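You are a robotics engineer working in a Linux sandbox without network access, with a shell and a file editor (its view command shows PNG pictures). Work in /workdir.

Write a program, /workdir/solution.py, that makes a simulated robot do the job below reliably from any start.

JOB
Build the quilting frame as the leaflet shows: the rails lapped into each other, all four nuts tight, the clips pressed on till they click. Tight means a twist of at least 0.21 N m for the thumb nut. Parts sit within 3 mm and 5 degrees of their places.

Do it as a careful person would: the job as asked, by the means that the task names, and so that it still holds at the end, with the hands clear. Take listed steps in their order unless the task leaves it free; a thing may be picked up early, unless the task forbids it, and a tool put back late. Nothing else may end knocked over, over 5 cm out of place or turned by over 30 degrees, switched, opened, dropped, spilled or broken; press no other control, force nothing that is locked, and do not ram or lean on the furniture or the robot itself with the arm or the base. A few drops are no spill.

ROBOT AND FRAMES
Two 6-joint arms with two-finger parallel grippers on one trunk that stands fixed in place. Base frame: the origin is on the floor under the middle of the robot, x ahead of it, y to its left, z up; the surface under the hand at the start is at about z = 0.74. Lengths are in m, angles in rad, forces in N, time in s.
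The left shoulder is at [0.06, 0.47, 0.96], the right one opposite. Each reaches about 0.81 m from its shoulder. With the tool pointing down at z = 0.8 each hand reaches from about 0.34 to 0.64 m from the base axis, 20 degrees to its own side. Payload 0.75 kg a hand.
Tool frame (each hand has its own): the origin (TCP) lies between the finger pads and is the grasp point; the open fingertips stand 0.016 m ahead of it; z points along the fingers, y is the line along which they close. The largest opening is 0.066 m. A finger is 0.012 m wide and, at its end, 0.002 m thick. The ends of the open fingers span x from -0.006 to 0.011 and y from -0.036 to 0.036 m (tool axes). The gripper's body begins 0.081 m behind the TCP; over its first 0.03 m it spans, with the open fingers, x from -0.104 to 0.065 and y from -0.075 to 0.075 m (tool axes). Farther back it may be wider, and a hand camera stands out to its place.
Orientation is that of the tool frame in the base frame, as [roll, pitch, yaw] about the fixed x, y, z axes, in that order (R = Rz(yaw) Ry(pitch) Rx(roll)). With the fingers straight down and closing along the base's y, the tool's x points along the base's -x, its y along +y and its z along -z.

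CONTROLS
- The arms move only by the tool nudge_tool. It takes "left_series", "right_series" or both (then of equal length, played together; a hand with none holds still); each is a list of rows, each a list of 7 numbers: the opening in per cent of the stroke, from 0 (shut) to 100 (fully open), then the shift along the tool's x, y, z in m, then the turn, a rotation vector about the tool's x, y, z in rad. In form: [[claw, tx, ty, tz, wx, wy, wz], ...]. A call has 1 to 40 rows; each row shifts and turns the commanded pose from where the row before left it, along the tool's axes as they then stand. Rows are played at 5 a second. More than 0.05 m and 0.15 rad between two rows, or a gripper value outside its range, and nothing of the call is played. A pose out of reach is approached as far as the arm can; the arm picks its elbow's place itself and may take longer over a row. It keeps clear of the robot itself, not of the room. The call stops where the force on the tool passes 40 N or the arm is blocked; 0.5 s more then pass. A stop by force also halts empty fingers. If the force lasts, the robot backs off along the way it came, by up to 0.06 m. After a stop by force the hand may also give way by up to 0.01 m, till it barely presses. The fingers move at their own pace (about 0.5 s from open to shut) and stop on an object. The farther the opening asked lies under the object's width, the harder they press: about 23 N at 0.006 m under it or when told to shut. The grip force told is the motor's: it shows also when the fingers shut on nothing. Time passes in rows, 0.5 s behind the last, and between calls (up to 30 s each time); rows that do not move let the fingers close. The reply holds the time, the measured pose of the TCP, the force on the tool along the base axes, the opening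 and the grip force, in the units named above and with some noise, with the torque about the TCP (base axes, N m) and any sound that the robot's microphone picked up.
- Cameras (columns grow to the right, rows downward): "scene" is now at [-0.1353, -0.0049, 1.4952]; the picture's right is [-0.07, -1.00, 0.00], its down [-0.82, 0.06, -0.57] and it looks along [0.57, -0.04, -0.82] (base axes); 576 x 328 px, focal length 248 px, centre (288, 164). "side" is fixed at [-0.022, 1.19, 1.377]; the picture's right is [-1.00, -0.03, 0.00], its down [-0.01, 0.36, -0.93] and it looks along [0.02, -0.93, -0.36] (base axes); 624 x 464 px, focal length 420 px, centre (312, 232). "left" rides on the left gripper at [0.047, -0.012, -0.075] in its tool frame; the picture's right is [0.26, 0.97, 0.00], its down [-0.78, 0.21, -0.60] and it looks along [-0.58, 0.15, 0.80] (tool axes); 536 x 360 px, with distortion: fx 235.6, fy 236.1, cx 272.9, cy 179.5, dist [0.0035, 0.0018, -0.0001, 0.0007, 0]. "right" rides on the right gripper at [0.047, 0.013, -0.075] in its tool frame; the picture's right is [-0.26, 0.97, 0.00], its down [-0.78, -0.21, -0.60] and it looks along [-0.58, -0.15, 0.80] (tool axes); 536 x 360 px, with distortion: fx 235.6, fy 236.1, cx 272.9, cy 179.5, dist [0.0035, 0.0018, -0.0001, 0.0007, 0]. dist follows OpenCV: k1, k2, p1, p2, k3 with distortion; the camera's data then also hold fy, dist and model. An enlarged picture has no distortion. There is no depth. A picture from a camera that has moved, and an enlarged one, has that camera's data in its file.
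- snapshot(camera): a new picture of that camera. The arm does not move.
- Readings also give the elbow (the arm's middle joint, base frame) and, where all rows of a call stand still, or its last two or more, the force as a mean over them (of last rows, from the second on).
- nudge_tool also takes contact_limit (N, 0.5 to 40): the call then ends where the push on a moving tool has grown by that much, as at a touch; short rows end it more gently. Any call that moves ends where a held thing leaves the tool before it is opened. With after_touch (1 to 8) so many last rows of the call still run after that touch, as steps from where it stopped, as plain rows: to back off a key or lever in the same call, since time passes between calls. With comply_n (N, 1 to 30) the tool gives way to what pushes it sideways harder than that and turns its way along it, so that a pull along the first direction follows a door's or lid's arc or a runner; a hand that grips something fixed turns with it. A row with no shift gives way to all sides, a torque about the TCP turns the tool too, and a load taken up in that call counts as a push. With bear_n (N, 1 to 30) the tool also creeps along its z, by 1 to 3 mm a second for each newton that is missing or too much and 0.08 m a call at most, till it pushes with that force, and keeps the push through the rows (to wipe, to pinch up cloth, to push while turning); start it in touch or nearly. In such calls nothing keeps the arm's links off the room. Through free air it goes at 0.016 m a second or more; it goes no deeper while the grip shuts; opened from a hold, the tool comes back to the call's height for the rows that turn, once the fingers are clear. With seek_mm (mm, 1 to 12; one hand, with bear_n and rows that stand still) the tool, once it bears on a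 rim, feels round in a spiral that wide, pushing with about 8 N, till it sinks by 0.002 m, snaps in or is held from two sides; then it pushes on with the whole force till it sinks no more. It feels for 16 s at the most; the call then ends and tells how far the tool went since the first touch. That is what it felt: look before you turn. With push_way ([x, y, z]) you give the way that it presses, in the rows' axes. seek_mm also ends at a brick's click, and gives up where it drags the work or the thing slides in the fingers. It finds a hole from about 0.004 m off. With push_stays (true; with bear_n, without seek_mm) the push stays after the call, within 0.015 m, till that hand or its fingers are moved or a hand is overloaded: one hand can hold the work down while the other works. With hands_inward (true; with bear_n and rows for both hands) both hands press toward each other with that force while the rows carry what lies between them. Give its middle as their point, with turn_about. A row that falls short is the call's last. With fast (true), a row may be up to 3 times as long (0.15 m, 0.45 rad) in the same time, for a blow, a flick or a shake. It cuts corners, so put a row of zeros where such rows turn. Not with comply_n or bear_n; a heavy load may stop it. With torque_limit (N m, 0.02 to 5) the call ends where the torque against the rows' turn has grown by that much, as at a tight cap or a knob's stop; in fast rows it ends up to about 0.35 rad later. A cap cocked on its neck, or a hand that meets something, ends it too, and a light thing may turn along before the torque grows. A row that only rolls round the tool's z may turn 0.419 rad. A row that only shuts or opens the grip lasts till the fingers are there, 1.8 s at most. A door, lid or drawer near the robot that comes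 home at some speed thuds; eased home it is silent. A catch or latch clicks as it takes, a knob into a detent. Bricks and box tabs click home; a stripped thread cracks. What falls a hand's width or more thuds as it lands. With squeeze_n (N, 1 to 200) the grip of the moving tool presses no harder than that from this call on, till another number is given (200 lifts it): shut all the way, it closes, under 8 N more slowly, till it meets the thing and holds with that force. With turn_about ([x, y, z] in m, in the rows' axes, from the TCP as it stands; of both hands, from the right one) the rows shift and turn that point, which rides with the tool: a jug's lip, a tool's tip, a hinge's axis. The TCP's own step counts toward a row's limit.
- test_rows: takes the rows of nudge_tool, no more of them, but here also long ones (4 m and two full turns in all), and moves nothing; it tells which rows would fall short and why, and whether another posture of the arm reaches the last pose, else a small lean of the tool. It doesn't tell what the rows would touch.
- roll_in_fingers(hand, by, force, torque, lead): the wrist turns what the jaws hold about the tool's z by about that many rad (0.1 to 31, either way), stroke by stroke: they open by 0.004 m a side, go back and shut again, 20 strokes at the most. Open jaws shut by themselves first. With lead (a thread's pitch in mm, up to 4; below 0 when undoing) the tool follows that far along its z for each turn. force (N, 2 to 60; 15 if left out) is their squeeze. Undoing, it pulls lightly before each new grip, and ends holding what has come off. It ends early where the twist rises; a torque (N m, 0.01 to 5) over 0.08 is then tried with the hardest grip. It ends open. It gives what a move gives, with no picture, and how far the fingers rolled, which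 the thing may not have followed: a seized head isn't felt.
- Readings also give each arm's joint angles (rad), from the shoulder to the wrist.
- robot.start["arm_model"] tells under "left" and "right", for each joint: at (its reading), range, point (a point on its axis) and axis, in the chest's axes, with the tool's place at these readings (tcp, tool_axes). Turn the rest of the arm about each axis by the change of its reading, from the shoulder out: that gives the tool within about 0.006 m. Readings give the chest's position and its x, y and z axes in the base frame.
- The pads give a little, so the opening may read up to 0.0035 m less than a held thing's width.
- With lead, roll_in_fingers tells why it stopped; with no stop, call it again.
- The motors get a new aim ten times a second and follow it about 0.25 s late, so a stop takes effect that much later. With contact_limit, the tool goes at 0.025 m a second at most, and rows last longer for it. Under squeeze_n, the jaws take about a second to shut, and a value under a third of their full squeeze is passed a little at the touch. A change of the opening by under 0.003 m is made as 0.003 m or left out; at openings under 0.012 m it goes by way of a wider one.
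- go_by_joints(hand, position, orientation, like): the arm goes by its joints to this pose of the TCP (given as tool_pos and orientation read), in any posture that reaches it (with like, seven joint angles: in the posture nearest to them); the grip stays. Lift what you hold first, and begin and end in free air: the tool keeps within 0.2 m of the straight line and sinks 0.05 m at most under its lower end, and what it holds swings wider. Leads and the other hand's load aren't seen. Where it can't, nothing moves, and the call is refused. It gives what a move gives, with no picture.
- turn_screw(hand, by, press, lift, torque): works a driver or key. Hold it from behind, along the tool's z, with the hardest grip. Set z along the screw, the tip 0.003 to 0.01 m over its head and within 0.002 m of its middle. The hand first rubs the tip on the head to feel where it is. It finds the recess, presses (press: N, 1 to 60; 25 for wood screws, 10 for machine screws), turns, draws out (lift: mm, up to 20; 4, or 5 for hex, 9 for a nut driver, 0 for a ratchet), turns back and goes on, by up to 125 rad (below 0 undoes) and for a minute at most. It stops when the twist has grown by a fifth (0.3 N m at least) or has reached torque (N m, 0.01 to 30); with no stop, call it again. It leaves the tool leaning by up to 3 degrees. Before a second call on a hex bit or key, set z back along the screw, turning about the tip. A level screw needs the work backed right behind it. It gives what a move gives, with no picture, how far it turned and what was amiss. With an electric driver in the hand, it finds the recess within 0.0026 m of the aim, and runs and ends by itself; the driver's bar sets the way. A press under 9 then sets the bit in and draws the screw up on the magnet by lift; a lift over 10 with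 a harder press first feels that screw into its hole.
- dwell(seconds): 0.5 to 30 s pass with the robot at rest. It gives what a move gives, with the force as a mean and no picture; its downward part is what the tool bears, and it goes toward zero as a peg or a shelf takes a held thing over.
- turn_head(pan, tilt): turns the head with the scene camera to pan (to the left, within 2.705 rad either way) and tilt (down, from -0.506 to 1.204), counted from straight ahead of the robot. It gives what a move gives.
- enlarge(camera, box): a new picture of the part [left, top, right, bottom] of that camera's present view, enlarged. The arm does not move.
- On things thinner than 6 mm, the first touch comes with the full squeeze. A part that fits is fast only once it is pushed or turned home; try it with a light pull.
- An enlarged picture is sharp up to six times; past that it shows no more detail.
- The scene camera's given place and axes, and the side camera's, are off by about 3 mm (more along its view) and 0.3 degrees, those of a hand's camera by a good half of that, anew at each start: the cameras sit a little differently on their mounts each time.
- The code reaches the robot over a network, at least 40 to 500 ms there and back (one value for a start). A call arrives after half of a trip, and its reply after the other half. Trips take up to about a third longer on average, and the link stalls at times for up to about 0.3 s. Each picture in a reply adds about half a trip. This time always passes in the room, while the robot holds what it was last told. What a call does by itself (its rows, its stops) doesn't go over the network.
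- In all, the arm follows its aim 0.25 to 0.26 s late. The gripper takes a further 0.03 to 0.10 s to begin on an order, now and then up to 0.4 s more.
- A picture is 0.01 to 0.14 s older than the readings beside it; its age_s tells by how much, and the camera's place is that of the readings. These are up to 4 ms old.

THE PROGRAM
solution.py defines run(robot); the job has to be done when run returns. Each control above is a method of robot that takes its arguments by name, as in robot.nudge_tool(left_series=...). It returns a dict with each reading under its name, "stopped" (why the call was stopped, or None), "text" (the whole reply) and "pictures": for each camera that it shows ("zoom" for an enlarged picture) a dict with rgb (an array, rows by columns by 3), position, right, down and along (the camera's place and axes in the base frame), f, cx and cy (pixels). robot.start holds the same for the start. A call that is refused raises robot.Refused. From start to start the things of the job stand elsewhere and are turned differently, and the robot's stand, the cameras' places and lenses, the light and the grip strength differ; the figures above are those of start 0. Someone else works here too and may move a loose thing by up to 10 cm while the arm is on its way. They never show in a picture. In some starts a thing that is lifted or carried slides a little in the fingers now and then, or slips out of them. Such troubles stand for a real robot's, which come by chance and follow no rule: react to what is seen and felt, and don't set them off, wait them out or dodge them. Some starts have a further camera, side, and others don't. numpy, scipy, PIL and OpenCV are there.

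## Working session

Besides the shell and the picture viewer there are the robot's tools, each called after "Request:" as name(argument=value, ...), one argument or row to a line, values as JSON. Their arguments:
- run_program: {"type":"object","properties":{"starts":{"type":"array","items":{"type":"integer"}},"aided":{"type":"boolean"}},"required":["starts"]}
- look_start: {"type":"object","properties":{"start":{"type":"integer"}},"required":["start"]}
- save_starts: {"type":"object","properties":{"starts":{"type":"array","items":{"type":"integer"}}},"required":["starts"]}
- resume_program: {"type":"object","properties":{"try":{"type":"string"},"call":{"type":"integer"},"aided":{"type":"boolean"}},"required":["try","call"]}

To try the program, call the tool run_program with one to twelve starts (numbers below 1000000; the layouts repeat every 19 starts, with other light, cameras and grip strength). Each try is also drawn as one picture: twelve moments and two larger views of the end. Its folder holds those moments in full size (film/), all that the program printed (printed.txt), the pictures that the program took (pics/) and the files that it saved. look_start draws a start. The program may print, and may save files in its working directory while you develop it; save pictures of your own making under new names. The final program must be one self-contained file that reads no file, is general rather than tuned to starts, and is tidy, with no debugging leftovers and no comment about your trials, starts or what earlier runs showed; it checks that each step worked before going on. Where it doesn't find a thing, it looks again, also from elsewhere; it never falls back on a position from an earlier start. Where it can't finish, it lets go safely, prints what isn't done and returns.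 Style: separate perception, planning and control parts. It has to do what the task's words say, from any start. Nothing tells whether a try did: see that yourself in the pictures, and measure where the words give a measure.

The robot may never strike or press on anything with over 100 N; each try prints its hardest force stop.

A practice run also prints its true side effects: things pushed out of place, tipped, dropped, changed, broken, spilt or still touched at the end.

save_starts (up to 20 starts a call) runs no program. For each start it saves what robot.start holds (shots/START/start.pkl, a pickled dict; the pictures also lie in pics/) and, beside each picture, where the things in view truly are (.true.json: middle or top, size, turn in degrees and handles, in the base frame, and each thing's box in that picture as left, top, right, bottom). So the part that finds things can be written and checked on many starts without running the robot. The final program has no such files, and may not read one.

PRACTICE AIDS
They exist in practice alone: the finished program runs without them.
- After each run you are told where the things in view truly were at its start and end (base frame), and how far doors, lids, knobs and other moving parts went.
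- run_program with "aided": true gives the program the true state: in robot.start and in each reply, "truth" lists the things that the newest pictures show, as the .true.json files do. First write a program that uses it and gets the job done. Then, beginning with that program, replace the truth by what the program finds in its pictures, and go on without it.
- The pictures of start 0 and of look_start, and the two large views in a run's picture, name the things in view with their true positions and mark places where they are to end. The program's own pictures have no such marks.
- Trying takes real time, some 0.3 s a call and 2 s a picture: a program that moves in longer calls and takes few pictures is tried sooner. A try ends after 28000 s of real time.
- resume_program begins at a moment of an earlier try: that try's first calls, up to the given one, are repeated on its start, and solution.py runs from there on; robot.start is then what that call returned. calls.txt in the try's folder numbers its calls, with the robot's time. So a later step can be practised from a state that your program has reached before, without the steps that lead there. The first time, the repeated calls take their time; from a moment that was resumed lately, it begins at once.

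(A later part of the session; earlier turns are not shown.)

```bash
cd /workdir && cat src/30_belief.py src/35_fit.py
```

```text
# ======================================================================================
# Perception: one Kalman filter holds the errors of arms and cameras and the parts' poses
# ======================================================================================

class Belief:
    CAPACITY = 320

    def __init__(self):
        self.x = np.zeros(self.CAPACITY)
        self.P = np.zeros((self.CAPACITY, self.CAPACITY))
        self.used = 0

    def add(self, sigmas):
        index = np.arange(self.used, self.used + len(sigmas))
        self.used += len(sigmas)
        self.reset(index, sigmas)
        return index

    def reset(self, index, sigmas, kept=0.0):
        """Forgets what is known of some unknowns, but for the share that is kept."""
        self.x[index] *= kept
        self.P[index, :] *= kept
        self.P[:, index] *= kept
        self.loosen(index, np.asarray(sigmas) * np.sqrt(1 - kept ** 2))

    def loosen(self, index, sigmas):
        self.P[index, index] += np.square(sigmas)

    def save(self):
        return self.x.copy(), self.P.copy()

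    def restore(self, saved):
        self.x, self.P = saved[0].copy(), saved[1].copy()


def doubt(shift, turn):
    """Standard deviations of a pose, from mm and degrees."""
    return np.concatenate([np.ones(3) * shift * MM, np.ones(3) * turn * DEG])


class Body:
    """A part, placed in the room, on another body or in a hand."""

    def __init__(self, belief, kind):
        self.belief, self.kind, self.index = belief, kind, belief.add(np.zeros(6))
        self.parent, self.anchor, self.known = None, pose(), False

    def put(self, T, sigmas, parent=None):
        self.parent, self.known = parent, True
        self.anchor = inverse(self.frame()) @ T @ pose(self.kind.middle)
        self.belief.reset(self.index, sigmas)

    def loosen(self, sigmas):
        self.belief.loosen(self.index, sigmas)

    def slide(self, T):
        """Notes that it was slid along the table to about this pose."""
        self.anchor = moved(T @ pose(self.kind.middle), -self.belief.x[self.index])
        self.loosen(self.freedom())

    def freedom(self):
        """How it may move unnoticed: a held or mounted part in every way, a loose one along the table."""
        turn = 4 * min(1, 0.08 / self.kind.extent[0])
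        return doubt(2.5, turn) if self.parent else doubt([3, 3, 0], [0, 0, turn])

    def covers(self, eye, point):
        """Whether it lies in the line of sight to a point, in front or behind."""
        eye, point = apply(inverse(self.pose()), [eye, point])
        return np.isfinite(self.kind.hull.crossing(eye, (point - eye)[None])[0])

    def frame(self):
        return self.parent.pose() if self.parent else pose()

    def local(self):
        return moved(self.anchor, self.belief.x[self.index]) @ pose(-self.kind.middle)

    def pose(self):
        return self.frame() @ self.local()

    def middle(self):
        return apply(self.pose(), self.kind.middle)

    def jacobian(self):
        J = self.parent.jacobian() if self.parent else np.zeros((6, Belief.CAPACITY))
        J[:, self.index] += twists(self.middle(), self.frame()[:3, :3])
        return J


class Fixture:
    """Something that stays where it is."""

    def __init__(self, kind, T):
        self.kind, self.place = kind, T

    def pose(self):
        return self.place


class Hand:
    """Where a hand and its camera truly are, given what the motors read."""

    PLAY = np.array([1.2, 1.2, 1.2, 2.0, 2.0, 2.0]) * 1e-3
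    ERRORS = np.concatenate([[12, 10, 12, 35, 30, 25],      # the joints' zeros
                             [3, 5, 5, 4, 4, 2],            # their gains
                             [2] * 12,                      # lean of their axes
                             [8, 8],                        # sag of shoulder and elbow
                             [2.5, 2.5, 2.5]]) * 1e-3       # the shoulder's place
    # A finger, in mm from its pad: convex pieces that hide things, and clean edges with their outward side.
    FINGER = [np.array(piece) * MM for piece in (
        [(-2, 0, 16), (7.5, 0, 16), (7.5, 3.6, 16), (-28, 7, -55), (24, 6, -45), (19, 27, -40), (-10, 40, -60)],
        [(23, 7, -42), (21, 32, -38), (28, 9, -50), (27, 36, -48), (20, 48, -50), (27, 8, -66), (27, 40, -66),
         (-28, 7, -55), (-20, 8, -75), (0, 60, -70)])]
    EDGES = np.array([[(-1.5, 0, 16), (7.1, 0, 16.2), (0, -1, 1)],
                      [(-2.6, 0.1, 14), (-12.8, 2.9, -14), (-1, -1, 0)],
                      [(7.6, 4.4, 14), (12.6, 14.3, -10), (1, 0, 1)]]) * MM

    HOUSING = [Block((-20, 22), (-75, 75), (-108, -81), DARK), Block((22, 64), (-20, 20), (-98, -70), DARK),
               Block((-104, -35), (-23, 23), (-135, -88), DARK), Block((-38, 38), (-38, 38), (-220, -115), DARK)]

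    def __init__(self, belief, name, start):
        self.belief, self.name = belief, name
        self.kinematics = Kinematics(start["arm_model"][name], np.array(start["chest position"]))
        self.index = belief.add(np.concatenate([self.PLAY, self.ERRORS]))
        self.mount_index = belief.add(doubt(2, 0.25))
        side = 1 if name == "left" else -1
        right, along = np.array([0.2565 * side, 0.9666, 0]), np.array([-0.5773, 0.1532 * side, 0.802])
        self.mount = pose((0.0471, -0.0125 * side, -0.0755), nearest_axes([right, np.cross(along, right), along]))
        tool = camera_pose(start["pictures"][name]) @ inverse(self.mount)
        self.bias = difference(tool, self.reading(start))
        self.q = self.seen_q = self.kinematics.solve(tool)
        self.width = start[name + "_grip_width"]

    def reading(self, reply):
        return pose(reply[self.name + "_tool_pos"], Rotation.from_euler("xyz", reply[self.name + "_orientation"]).as_matrix())

    def read(self, reply):
        self.q = self.kinematics.solve(moved(self.reading(reply), self.bias))
        self.width = reply[self.name + "_grip_width"]

    def read_picture(self, picture):
        """Takes the posture from a picture; the more the arm has moved, the less is known of its joints' play."""
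        self.q = self.kinematics.solve(camera_pose(picture) @ inverse(self.mount))
        self.belief.reset(self.index[:6], self.PLAY, np.exp(-size(self.q - self.seen_q) / 0.8))
        self.seen_q = self.q

    def error_twists(self, q):
        tool, points, links = self.kinematics.chain(q)
        turns = np.array([twists(point, axes)[:, 3:] for point, axes in zip(points, links)])
        joints = np.arange(6)
        own = turns[joints, :, [2, 1, 1, 2, 1, 2]].T
        levers = np.linalg.norm((points[4] - points[1:3])[:, :2], axis=1)
        return tool, np.hstack([own, own, own * (q - [0, 0.3, 1.5, 0, 1, 0]), turns[:, :, 0].T,
                                turns[joints, :, [1, 2, 2, 1, 2, 1]].T, own[:, 1:3] * levers, np.eye(6)[:, :3]])

    def pose(self, q=None):
        tool, errors = self.error_twists(self.q if q is None else q)
        step = errors @ self.belief.x[self.index]
        return moved(tool, np.concatenate([step[:3] + np.cross(step[3:], tool[:3, 3]), step[3:]]))

    def posture(self, T):
        """The motor angles at which the hand truly has a pose."""
        aim = T
        for _ in range(3):
            q = self.kinematics.solve(aim)
            aim = moved(T, difference(self.kinematics.forward(q), self.pose(q)))
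        return self.kinematics.solve(aim)

    def jacobian(self):
        J = np.zeros((6, Belief.CAPACITY))
        J[:, self.index] = self.error_twists(self.q)[1]
        return J

    def camera(self):
        tool, J = self.pose(), self.jacobian()
        T = tool @ moved(self.mount, self.belief.x[self.mount_index])
        J[:, self.mount_index] = twists(T[:3, 3], tool[:3, :3])
        return T, J

    def on_fingers(self, points):
        return on_fingers(points, self.width)

    def pieces(self, whole):
        """The corners of the convex pieces of the fingers, or of the whole arm."""
        pieces = [corners for piece in self.FINGER for corners in self.on_fingers(piece)]
        pieces += [box_corners(block.low, block.high) for block in self.HOUSING if whole]
        tool, joints = self.pose(), self.kinematics.chain(self.q)[1]
        links = [np.vstack([box_corners(end - 0.04, end + 0.04) for end in joints[k:k + 2]]) for k in (1, 2) if whole]
        return [apply(tool, corners) for corners in pieces] + links


def on_fingers(points, opening):
    return [(points + Y * opening / 2) * [1, side, 1] for side in (-1, 1)]


class Head:
    """Where the scene camera truly is."""

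    name = "scene"

    def __init__(self, belief):
        self.belief, self.index, self.given = belief, belief.add(doubt([3, 3, 7], 0.35)), pose()

    def read_picture(self, picture):
        self.given = camera_pose(picture)

    def camera(self):
        T = self.given @ moved(pose(), self.belief.x[self.index])
        J = np.zeros((6, Belief.CAPACITY))
        J[:, self.index] = twists(T[:3, 3], T[:3, :3])
        return T, J


def nearest_axes(rows):
    return Rotation.from_matrix(np.array(rows, float).T).as_matrix()


def camera_pose(picture):
    return pose(picture["position"], nearest_axes([picture["right"], picture["down"], picture["along"]]))


class View:
    """A picture with its lens."""

    def __init__(self, picture, owner, hands=()):
        self.owner, self.rgb = owner, np.asarray(picture["rgb"])
        self.hands = [owner] if isinstance(owner, Hand) else hands
        self.smooth = cv2.GaussianBlur(self.rgb.astype(np.float32), (0, 0), 0.8)
        self.shape = np.array(self.rgb.shape[1::-1])
        self.focal = np.array([picture["f"], picture.get("fy", picture["f"])])
        self.centre = np.array([picture["cx"], picture["cy"]]) - 0.5
        self.dist = picture.get("dist", np.zeros(5))
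        self.locate()

    def locate(self):
        self.pose, self.jacobian = self.owner.camera()
        self.eye = self.pose[:3, 3]

    def depth(self, points):
        return (points - self.eye) @ self.pose[:3, 2]

    def project(self, points):
        local = (points - self.eye) @ self.pose[:3, :3]
        x, y = np.moveaxis(local[..., :2] / np.maximum(local[..., 2:], 0.003), -1, 0)
        k1, k2, p1, p2, _ = self.dist
        r2 = np.minimum(x * x + y * y, 3)
        scale = 1 + k1 * r2 + k2 * r2 * r2 + 2 * p1 * y + 2 * p2 * x
        return np.stack([x * scale + p2 * r2, y * scale + p1 * r2], -1) * self.focal + self.centre

    def free(self):
        """A mask of the pixels that the robot doesn't hide."""
        mask = np.ones(self.rgb.shape[:2], np.uint8)
        for hand in self.hands:
            for corners in hand.pieces(hand is not self.owner):
                hull = cv2.convexHull(np.clip(self.project(corners), -2e4, 2e4).astype(np.int32))
                cv2.fillConvexPoly(mask, hull, 0)
                cv2.polylines(mask, [hull], True, 0, int(2 + 0.002 * self.focal[0] / max(0.09, self.depth(corners).min())))
        return mask > 0

class Outline:
    """Points on the visible outlines of some bodies, kept in the bodies' own axes."""

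    def __init__(self, view, bodies, others=(), fingers=False):
        self.view, self.owners, pieces = view, [], []
        poses = {body: body.pose() for body in [*bodies, *others]}
        for body in bodies:
            eye = apply(inverse(poses[body]), view.eye)
            spacing = np.clip(7 * size(eye) / view.focal[0], 0.0012, 0.004) * (2 if body.kind.extent[0] > 0.1 else 1)
            pieces += [(*shape.outline(eye, spacing), shape.tone, len(self.owners), isinstance(shape, Bore))
                       for shape in body.kind.solids + body.kind.bores]
            self.owners.append(body)
        if fingers:
            for edges, side in zip(view.owner.on_fingers(Hand.EDGES), (-1, 1)):
                for (a, b, _), outward in zip(edges, Hand.EDGES[:, 2] * [1, side, 1]):
                    points = a + spread(1, 0.16)[:, None] * (b - a)
                    pieces.append((*rounded(view.owner.mount[:3, 3], points, 0 * points + unit(b - a), outward, 0),
                                   DARK, len(self.owners), False))
            self.owners.append(view.owner)
        counts = [len(piece[0]) for piece in pieces]
        self.local = np.stack([np.vstack([piece[k] for piece in pieces]) for k in range(3)], 1)
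        self.tones = np.repeat([np.resize(piece[3], (3, 3)) for piece in pieces], counts, 0).astype(np.float32)
        self.owner = np.repeat([piece[4] for piece in pieces], counts)
        self.bore = np.repeat([piece[5] for piece in pieces], counts)
        self.keep(self.in_picture(len(bodies)))
        self.keep(self.unhidden(poses))

    def keep(self, chosen):
        self.local, self.tones, self.owner, self.bore = (a[chosen] for a in (self.local, self.tones, self.owner, self.bore))

    def placed(self):
        poses = np.array([owner.pose() for owner in self.owners])[self.owner]
        points, tangents, normals = np.einsum("nij,nkj->kni", poses[:, :3, :3], self.local)
        return points + poses[:, :3, 3], tangents, normals

    def in_picture(self, body_count):
        points = self.placed()[0]
        pixels = self.view.project(points)
        inside = (self.view.depth(points) > 0.02) & np.all((pixels > 4) & (pixels < self.view.shape - 5), axis=1)
        column, row = pixels[inside].astype(int).T
        inside[inside] = self.view.free()[row, column] | (self.owner[inside] == body_count)
        return inside

    def unhidden(self, poses):
        """Points that nothing covers, and that don't stand against more of the same material."""
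        points, _, normals = self.placed()
        rays = points + 0.7 * MM * normals - self.view.eye
        front = 1 - 0.002 / np.linalg.norm(rays, axis=1)
        visible = np.ones(len(points), bool)
        for body, T in poses.items():
            eye, local = apply(inverse(T), self.view.eye), rays @ T[:3, :3]
            for solid in body.kind.solids:
                crossing = solid.crossing(eye, local)
                alike = np.all(self.tones == np.resize(solid.tone, (3, 3)).astype(np.float32), axis=(1, 2))
                visible &= (crossing > front) & ~(alike & ~self.bore & np.isfinite(crossing))
        return visible


class Edges:
    """What a picture shows across an outline, and how the outline would move with its bodies' twists."""

    STEP = 0.5

    def __init__(self, outline):
        self.outline, view = outline, outline.view
        points, tangents, normals = outline.placed()
        self.pixels = view.project(points)
        slopes = np.stack([view.project(points + 1e-5 * axis) - self.pixels for axis in np.eye(3)], -1) / 1e-5
        self.along = unit(np.einsum("nij,nj->ni", slopes, tangents))
        self.across = self.along[:, ::-1] * [1, -1]
        self.across *= np.where(np.einsum("ni,nij,nj->n", self.across, slopes, normals) < 0, -1, 1)[:, None]
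        gradient = np.einsum("ni,nij->nj", self.across, slopes)
        self.noise = np.hypot(0.4, 0.15 * MM * np.linalg.norm(gradient, axis=1))
        rows = np.zeros((len(points), len(outline.owners), 7))
        rows[np.arange(len(points)), outline.owner] = np.column_stack([gradient, np.cross(points, gradient), self.noise])
        self.rows = rows.reshape(len(points), -1)

    def scan(self, reach):
        """Rates every place within reach, in pixels, as the edge, and finds how far off the sharpest change lies."""
        offsets = np.arange(-int(reach / self.STEP) - 6, int(reach / self.STEP) + 7) * self.STEP
        line = self.pixels[:, None] + offsets[:, None] * self.across[:, None]
        colours = sum(cv2.remap(self.outline.view.smooth, (line + side * self.along[:, None]).astype(np.float32), None,
                                cv2.INTER_LINEAR, borderMode=cv2.BORDER_REPLICATE) for side in (-1.3, 0, 1.3)) / 3
        logs = np.log(colours + 10)
        fall = np.einsum("nsc,nkc->nsk", logs[:, 4:-8] - logs[:, 8:-4], self.outline.tones).max(axis=2).clip(0)
        self.offsets, self.colours = offsets[6:-6], colours
        self.strength = fall ** 2 / (fall ** 2 + 0.045 ** 2) * np.sqrt(fall / (ndimage.maximum_filter1d(fall, 25) + 1e-6))
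        self.peaks = np.where(fall >= ndimage.maximum_filter1d(fall, 5), self.strength, 0)
        self.peaks[:, [0, -1]] = 0

    def nearest(self, expected, tolerance):
        """For each point the offset of the likeliest edge round the expected one, and that edge's strength."""
        rating = self.peaks * np.exp(-0.5 * ((self.offsets - expected[:, None]) / tolerance[:, None]) ** 2)
        rows, best = np.arange(len(rating)), rating.argmax(axis=1)
        window = self.colours[rows[:, None], best[:, None] + np.arange(1, 12)]
        fall = np.einsum("nsc,nc->ns", -np.diff(window, axis=1), window[:, 2] - window[:, -3]).clip(0) ** 2 + 1e-9
        fine = fall @ (np.arange(10) - 4.5) / fall.sum(axis=1) * self.STEP
        return self.offsets[best] + fine, self.peaks[rows, best]

    def search(self, mean, covariance, random):
        """The twists that put the outline on edges best, by ever narrower rounds of guesses."""
        values, vectors = np.linalg.eigh(covariance)
        root = vectors * np.sqrt(values.clip(0))
        effect = self.rows @ root
        _, gains, ways = np.linalg.svd(effect, full_matrices=False)
        ways = ways[gains > 2][:14]
        effect, centre = (effect @ ways.T).astype(np.float32), self.rows @ mean - self.offsets[0]
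        width = np.median(np.linalg.norm(effect, axis=1))
        best, rows = np.zeros(len(ways)), np.arange(len(effect))
        for scale in (1.3, 0.8, 0.5, 0.3, 0.2, 0.12, 0.07):
            if scale * width < 0.6:
                break
            blur = max(1.0, 0.25 * scale * width / self.STEP)
            soft = ndimage.gaussian_filter1d(ndimage.maximum_filter1d(self.strength, int(blur) * 2 + 1), blur)
            guesses = best + scale * random.standard_normal((400, len(ways))) * np.linspace(0, 1, 400)[:, None] ** 0.3
            places = ((guesses @ effect.T + centre) / self.STEP + 0.5).astype(int).clip(0, len(self.offsets) - 1)
            best = guesses[np.argmax(soft[rows, places].sum(axis=1) - 0.5 * np.sum(guesses ** 2, axis=1))]
        return mean + root @ (ways.T @ best)

    def settle(self, twist, mean, covariance, trusted):
        """Robust least squares from a first guess; gives the normal equations and the points that agree."""
        owner = self.outline.owner
        share = np.minimum(1, 40 / np.bincount(owner)[owner]) * trusted[owner]
        for slack in (6, 4, 3, 2, 2):
            found, strength = self.nearest(self.rows @ twist, slack * self.noise)
            misfit = (found - self.rows @ twist) / self.noise
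            weight = share * strength / self.noise ** 2 / (1 + (misfit / slack) ** 2) ** 2
            information = self.rows.T @ (weight[:, None] * self.rows)
            pull = self.rows.T @ (weight * (found - self.rows @ mean))
            twist = mean + covariance @ np.linalg.solve(np.eye(len(mean)) + information @ covariance, pull)
        self.agree = (np.abs(found - self.rows @ twist) < 3 * self.noise) & (strength > 0.25)
        return information, pull


def fit_view(belief, view, bodies, others=(), fingers=False):
    """Corrects the belief by the bodies' outlines in a picture.

    Gives for each body that should be in view the share of its outline that was found.
    """
    outline = Outline(view, bodies, others, fingers)
    counts = np.bincount(outline.owner, minlength=len(outline.owners))
    outline.keep(counts[outline.owner] >= 8)
    if not len(outline.owner):
        return {}
    before, random = belief.x.copy(), np.random.default_rng(0)
    trusted = counts >= 8
    for first in (True, False):
        A = np.vstack([np.vstack([owner.jacobian() - view.jacobian, np.zeros(Belief.CAPACITY)]) for owner in outline.owners])
        covariance = A @ belief.P @ A.T + np.diag(np.tile([0] * 6 + [0.5], len(outline.owners)))
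        mean, edges = A @ (before - belief.x), Edges(outline)
        if first:
            spreads = np.sqrt(np.sum(edges.rows @ covariance * edges.rows, axis=1))
            edges.scan(min(90, 3.5 * np.percentile(spreads, 90) + 4 * edges.noise.max() + 2))
            guess = edges.search(mean, covariance, random)
            edges.settle(guess, mean, covariance, trusted)
            trusted &= np.bincount(outline.owner, edges.agree, len(counts)) > 0.45 * counts
        else:
            edges.scan(4 * edges.noise.max() + 3)
            guess = 0 * mean
        information, pull = edges.settle(guess, mean, covariance, trusted)
        gain = belief.P @ A.T @ np.linalg.inv(np.eye(len(mean)) + information @ covariance)
        belief.x = before + gain @ pull
        view.locate()
    belief.P -= gain @ information @ (A @ belief.P)
    belief.P = (belief.P + belief.P.T) / 2
    found = np.bincount(outline.owner, edges.agree, len(counts))
    return {body: float(found[k] / counts[k]) for k, body in enumerate(bodies) if counts[k] >= 8}
```

```bash
cd /workdir && cat src/38_overview.py src/40_scene.py src/42_world.py
```

```text
class Overview:
    """Pictures from one place, laid onto the table's plane and sorted by material."""

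    CELL, FAR_LEFT, SHAPE = 0.002, np.array([0.92, 0.7]), (370, 730)
    # Log of red by green, of green by blue and of green, each less that of the table top: mean and spread.
    MATERIALS = [("table", (0, 0.01, -0.03), (0.035, 0.045, 0.2)), ("table", (0.06, 0.09, -0.4), (0.035, 0.045, 0.2)),
                 ("white", (0.13, 0.18, -0.03), (0.04, 0.05, 0.17)), ("white", (0.08, 0.1, 0.3), (0.04, 0.05, 0.17)),
                 ("tray", (0.17, 0.32, 0.1), (0.04, 0.055, 0.22)), ("felt", (-0.03, 0.12, -0.9), (0.05, 0.09, 0.3)),
                 ("plate", (0.41, 0.57, -0.45), (0.045, 0.07, 0.27)), ("wood", (0.31, 0.45, 0), (0.045, 0.07, 0.25)),
                 ("brass", (0.35, 1.1, -0.15), (0.08, 0.2, 0.4)), ("teal", (-0.6, 0.08, -0.15), (0.14, 0.1, 0.4)),
                 ("black", (0.09, 0.13, -0.95), (0.06, 0.09, 0.25))]

    def __init__(self, views):
        self.eye = views[0].eye
        self.ground = self.point(np.stack(np.meshgrid(np.arange(self.SHAPE[1]), np.arange(self.SHAPE[0])), -1))
        total, weights = 0, 1e-9
        for view in views:
            pixels = view.project(self.ground).astype(np.float32)
            weight = cv2.remap(ndimage.distance_transform_cdt(np.pad(view.free(), 1))[1:-1, 1:-1].astype(np.float32),
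                               pixels, None, cv2.INTER_NEAREST) * (view.depth(self.ground) > 0.02)
            total = total + weight[..., None] * cv2.remap(view.smooth, pixels, None, cv2.INTER_LINEAR)
            weights = weights + weight
        self.rgb, self.seen = total / weights[..., None], weights > 1.5
        colours = np.log(self.rgb + 4) @ np.array([[1, 0, 0], [-1, 1, 1], [0, -1, 0]])
        colours -= self.table_colour(colours[self.seen][::7])
        self.shares = {}
        for name, mean, width in self.MATERIALS:
            self.shares[name] = self.shares.get(name, 0) + (1 + np.sum(((colours - mean) / width) ** 2, -1) / 6) ** -4.5
        total = sum(self.shares.values()) + 1e-4
        self.shares = {name: (share / total * self.seen).astype(np.float32) for name, share in self.shares.items()}

    @staticmethod
    def table_colour(colours):
        """The commonest greyish colour."""
        greys = colours[(np.abs(colours[:, 0]) < 0.2) & (np.abs(colours[:, 1] - 0.1) < 0.25) & (colours[:, 2] > 4)]
        if not len(greys):
            return np.zeros(3)
        tried = greys[::1 + len(greys) // 200]
        alike = np.abs((greys - tried[:, None]) / [0.03, 0.04, 0.3]).max(axis=2) < 1
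        return greys[alike[alike.sum(axis=1).argmax()]].mean(axis=0)

    def point(self, cells, height=TABLE):
        """The points at a height that show in these cells (column, row)."""
        flat = self.FAR_LEFT - np.asarray(cells)[..., ::-1] * self.CELL
        ground = np.concatenate([flat, np.full_like(flat[..., :1], TABLE)], -1)
        return self.eye + (ground - self.eye) * (self.eye[2] - height) / (self.eye[2] - TABLE)

    def cell(self, points):
        ground = self.eye + (points - self.eye) * (self.eye[2] - TABLE) / (self.eye[2] - points[..., 2:])
        return (self.FAR_LEFT - ground[..., :2])[..., ::-1] / self.CELL

    def cover(self, body):
        """The cells that a body hides."""
        mask = np.zeros(self.SHAPE, np.uint8)
        points = apply(body.pose(), body.kind.cloud(size(body.kind.extent) / 5))
        cv2.fillConvexPoly(mask, cv2.convexHull(self.cell(points[points[:, 2] < self.eye[2] - 0.02]).round().astype(np.int32)), 1)
        return cv2.dilate(mask, np.ones((3, 3))) > 0

    def erase(self, cells, materials=None):
        for material in materials or self.shares:
            self.shares[material][cells] = 0

    def find_easel(self):
        """The pose of the leaflet's easel, from the near edge of the largest white patch."""
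        white = cv2.morphologyEx((self.shares["white"] > 0.5).astype(np.uint8), cv2.MORPH_CLOSE, np.ones((5, 5)))
        outlines, _ = cv2.findContours(cv2.morphologyEx(white, cv2.MORPH_OPEN, np.ones((7, 23))), cv2.RETR_EXTERNAL,
                                       cv2.CHAIN_APPROX_SIMPLE)
        patches = [outline for outline in outlines if cv2.contourArea(outline) > 500 and outline[..., 1].min() < 20]
        if not patches:
            raise Trouble("the leaflet isn't seen")
        corners = self.point(cv2.approxPolyDP(cv2.convexHull(np.vstack(patches)), 2, True)[:, 0])
        a, b = max(zip(corners, np.roll(corners, 1, 0)), key=lambda ends: ends[0][1] - ends[1][1])
        axes = rotation(Z * (heading(a - b) - np.pi / 2))
        foot = corners[(corners - a) @ axes[:, 0] < 0.06] @ axes
        return pose(axes @ [a @ axes[:, 0] - 0.005, (foot[:, 1].min() + foot[:, 1].max()) / 2, TABLE],
                    axes @ rotation(Y * 22 * DEG)) @ pose(X * EASEL.extent[0] / 2)

    def match(self, kind, likeness, T, cell):
        """Shifts a pose round a cell till its outline best parts the kind's materials from the rest; gives a score too."""
        points, _, normals = kind.hull.outline(apply(inverse(T), self.eye), 0.003)
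        weights = np.sum(np.abs(normals @ normals[::3].T) ** 8 + 1e-3, axis=1) ** -0.4
        half, reach = int(size(kind.extent) / self.CELL * 0.55) + 12, int(kind.extent.max() / 2 / self.CELL)
        stencil = np.zeros((2 * half + 1,) * 2, np.float32)
        for offset, weight in ((-0.006, 0.5), (-0.002, 0.5), (0.002, -0.3), (0.005, -0.5)):
            columns, rows = (self.cell(apply(T, points + offset * normals)) - cell + half).round().astype(int).clip(0, 2 * half).T
            np.add.at(stencil, (rows, columns), weight * weights / weights.sum())
        window = cv2.getRectSubPix(likeness, [2 * (half + reach) + 1] * 2, [float(c) for c in cell])
        covering = np.zeros((2 * reach + 1,) * 2, np.uint8)
        cv2.fillConvexPoly(covering, cv2.convexHull((np.add(cell, reach) - self.cell(apply(T, points))).astype(np.int32)), 1)
        _, score, _, best = cv2.minMaxLoc(cv2.matchTemplate(window, stencil, cv2.TM_CCORR), covering)
        return score, shifted(T, self.point(np.add(cell, best) - reach, T[2, 3]) - self.point(cell, T[2, 3]))

    def find(self, kind, rests, places):
        """The places at which a thing seems to lie, the likeliest first: for each a score and a pose in every rest."""
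        likeness = sum(weight * self.shares[material] for material, weight in kind.materials.items())
        density, found = cv2.GaussianBlur(likeness, (0, 0), np.sqrt(kind.extent[1] * size(kind.extent)) / 8 / self.CELL), []
        for _ in range(places):
            _, peak, _, cell = cv2.minMaxLoc(density)
            if peak < 0.2:
                break
            poses = []
            for rest in rests:
                foot = self.point(cell, TABLE + np.abs(rest[2]) @ kind.extent / 2) * [1, 1, 0] + Z * TABLE
                yaws = [0] if kind.round and abs(rest[2, 2]) > 0.5 else spread(np.pi, min(0.2, 0.009 / kind.extent.max()))
                poses.append(max((self.match(kind, likeness, kind.resting(foot, yaw, rest), cell) for yaw in yaws), key=first))
            found.append(poses)
            corners = cv2.convexHull(self.cell(apply(max(poses, key=first)[1], kind.cloud())).astype(np.int32))
            cv2.fillConvexPoly(density, corners, 0)
            cv2.polylines(density, [corners], True, 0, 7)
            cv2.circle(density, cell, 7, 0, -1)
        return sorted(found, key=lambda poses: -max(map(first, poses)))


class Cameras:
    """Takes pictures of places in the room."""

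    def __init__(self, robot, belief):
        self.robot, self.head = robot, Head(belief)
        self.hands = {name: Hand(belief, name, robot.start) for name in ("left", "right")}
        self.lenses = dict(robot.start["pictures"])

    def aim_head(self, point):
        way = np.subtract(point, self.lenses["scene"]["position"])
        self.robot.turn_head(pan=float(heading(way)), tilt=float(np.arctan2(-way[2], size(way[:2]))))
        self.whole(self.head)

    def whole(self, owner):
        picture = self.lenses[owner.name] = self.robot.snapshot(camera=owner.name)["pictures"][owner.name]
        owner.read_picture(picture)
        return View(picture, owner, list(self.hands.values()))

    def close_up(self, owner, points, margin):
        """An enlarged picture that holds the points with a margin, in m."""
        lens, points = View(self.lenses[owner.name], owner), np.atleast_2d(points)
        pixels, border = lens.project(points), margin * lens.focal / np.maximum(lens.depth(points), 0.03)[:, None]
        low, high = (pixels - border).min(0).clip(0, lens.shape), (pixels + border).max(0).clip(0, lens.shape)
        half = lens.shape / 2 * np.clip(((high - low) / lens.shape).max(), 1 / 6, 0.98)
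        centre = np.clip((low + high) / 2, half, lens.shape - half)
        picture = self.robot.enlarge(camera=owner.name, box=[*(centre - half).tolist(), *(centre + half).tolist()])
        owner.read_picture(picture["pictures"]["zoom"])
        return View(picture["pictures"]["zoom"], owner, list(self.hands.values()))

    def overview(self):
        """Overlapping pictures of all of the table that the arms can reach."""
        rows = [((0.19, 0.5), (-0.72, -0.24, 0.2, 0.66)), ((0.48, 0.86), (-0.72, -0.24, 0.2, 0.66))]
        return [self.close_up(self.head, [(x, y, TABLE) for x in xs for y in pair], 0.02)
                for xs, ys in rows for pair in zip(ys, ys[1:])]


class Scene:
    """All that is known of the table and the things on it."""

    def __init__(self):
        self.belief = Belief()
        self.base = Body(self.belief, BASE)
        self.parts = [Body(self.belief, kind) for kind, count in KIT.items() for _ in range(count)]
        self.platform = Fixture(PLATFORM, pose((0.08, 0, TABLE)))
        self.table, self.trays, self.easel = None, [], None

    def known(self):
        return [body for body in [self.base, *self.parts] if body.known]

    def loose(self, kind=None):
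        return [body for body in self.parts if body.known and body.parent is None and kind in (None, body.kind)]

    def mounted(self, *kinds):
        return [body for body in self.parts if body.known and body.parent is self.base and body.kind in kinds]

    def things(self):
        return [*self.known(), *self.trays, self.platform, self.easel]

    def on_table(self, points, margin):
        return np.all((points[..., :2] > self.table[0] + margin) & (points[..., :2] < self.table[1] - margin), axis=-1)

    def levels(self, points, more=(), margin=0.0):
        """The height of the table, a tray, the base plate or a further thing under each point, or within a margin of it."""
        levels = np.full(points.shape[:-1], TABLE)
        for thing in [*self.trays, *[self.base] * self.base.known, *more]:
            top, T = thing.kind.solids[0], thing.pose()
            inside = np.all(np.abs(apply(inverse(T), points)[..., :2]) < top.high[:2] + margin, axis=-1)
            levels[inside] = T[2, 3] + top.high[2]
        return levels

    def lay(self, body, T, shift, turn, eye=None):
        """Notes that a body lies loose within mm and degrees of a pose, or of where that pose shows from an eye."""
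        middle = apply(T, body.kind.middle)
        way = Z if eye is None else (eye - middle) / (eye - middle)[2]
        bottom = middle[2] - np.abs(T[2, :3]) @ body.kind.extent / 2
        points = apply(T, body.kind.cloud()) + way * (TABLE + 0.008 - bottom)
        levels = [TABLE] if body is self.base else [self.levels(points, margin=margin) for margin in (-0.004, 0.004)]
        low, high = np.min(levels), np.max(levels)
        level, rise, tip = (high, 0.5, 0.3) if high == low else (0.3 * low + 0.7 * high, 4, 8)
        if body.kind is WASHER and eye is not None:     # it may sit on a peg's collar
            level, rise = level + 0.006, 3
        tips = tip * np.minimum(1, 0.04 / (np.abs(T[[1, 0], :3]) @ body.kind.extent))
        body.put(shifted(T, way * (level - bottom)), doubt([shift, shift, rise], [*tips, turn]))

    def fit(self, view, bodies=None):
        """Fits the known things, or some of them, to a picture; gives the share of each outline that was found."""
        view.locate()
        bodies = bodies or self.known()
        others = [body for body in self.known() if body not in bodies]
        return fit_view(self.belief, view, bodies, others, isinstance(view.owner, Hand)) if bodies else {}

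    def track(self, view, watched):
        """Like fit, but a watched body that isn't where it should be is sought in ever wider surroundings."""
        before = self.belief.save()
        shares, after = self.fit(view), self.belief.save()
        for body, scale in itertools.product(watched, (1, 3)):
            if shares.get(body, 1) < 0.7:
                self.belief.restore(before)
                body.loosen(scale * body.freedom())
                loosened, trial = self.belief.save(), self.fit(view)
                if trial.get(body, 0) > max(0.55, shares[body] + 0.15):
                    shares, before, after = trial, loosened, self.belief.save()
        self.belief.restore(after)
        return shares

    def find_furniture(self, overview):
        bare = ndimage.binary_opening(overview.shares["table"] > 0.5, np.ones((7, 7))) & ~overview.cover(self.platform)
        if not bare.any():
            raise Trouble("the table isn't seen")
        self.table = np.percentile(overview.ground[bare, :2], [0.3, 99.7], axis=0) + [[-0.008], [0.008]]
        overview.erase(~self.on_table(overview.ground, 0.01))
        furniture = [Fixture(EASEL, overview.find_easel())]
        for kind in (PARTS_TRAY, RAIL_TRAY):
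            overview.erase(overview.cover(furniture[-1]))
            places = overview.find(kind, kind.rests, 2)
            if not places:
                raise Trouble(f"the {kind.name} isn't seen")
            T = places[0][0][1]
            furniture.append(Fixture(kind, pose(T[:3, 3], rotation(Z * wrap(heading(T[:3, 0]), np.pi)))))
        self.easel, *self.trays = furniture

    def survey(self, views):
        """Checks the loose things against pictures from one place, and looks in them for the missing ones."""
        fresh, shares = self.easel is None, {}
        if fresh:
            self.find_furniture(Overview(views))
        for view in views:
            for body, share in self.fit(view).items():
                shares[body] = max(share, shares.get(body, 0))
        for body, share in shares.items():
            body.known = share > 0.55 or body.parent is not None
        self.search(views, fallen=not fresh)

    def search(self, views, fallen=True):
        """Looks for the missing things in pictures from one place."""
        overview = Overview(views)
        overview.erase(~self.on_table(overview.ground, 0.005) | overview.cover(self.easel))
        for kind in [BASE, *KIT]:
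            missing = [body for body in [self.base, *self.parts] if body.kind is kind and not body.known]
            if missing:
                for body in self.known() * (kind is not BASE):
                    overview.erase(overview.cover(body), ["plate"] if body is self.base else None)
                places = overview.find(kind, kind.rests if fallen else kind.rests[:1], 2 * len(missing) + 4)
                for needed, poses in itertools.product((0.8, 0.55), places):
                    if missing and self.confirm(missing[-1], poses, views, needed):
                        missing.pop()

    def confirm(self, body, poses, views, needed):
        """Gives a missing body the one of these poses that the picture's edges bear out best, if any."""
        score, T = max(poses, key=first)
        middle = apply(T, body.kind.middle)
        view = max(views, key=lambda v: np.minimum(v.project(middle), v.shape - v.project(middle)).min())
        if score < 0.25 or any(other.covers(view.eye, middle) for other in self.loose()):
            return False
        before, former, trials = self.belief.save(), body.anchor, []
        for score, T in poses:
            self.belief.restore(before)
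            T = max(T @ body.kind.symmetries, key=lambda S: S[:3, 0] @ former[:3, 0]) if body is self.base else T
            self.lay(body, T, 3, 6 * min(1, 0.08 / body.kind.extent[0]), view.eye)
            share = self.fit(view, [body]).get(body, 0)
            trials.append((share + 0.3 * score + 0.05 * (T[2, 2] > 0.9), share, body.anchor, self.belief.save()))
        _, share, anchor, after = max(trials, key=first)
        body.known = share > needed
        body.anchor = anchor if body.known else former
        self.belief.restore(after if body.known else before)
        return body.known
```

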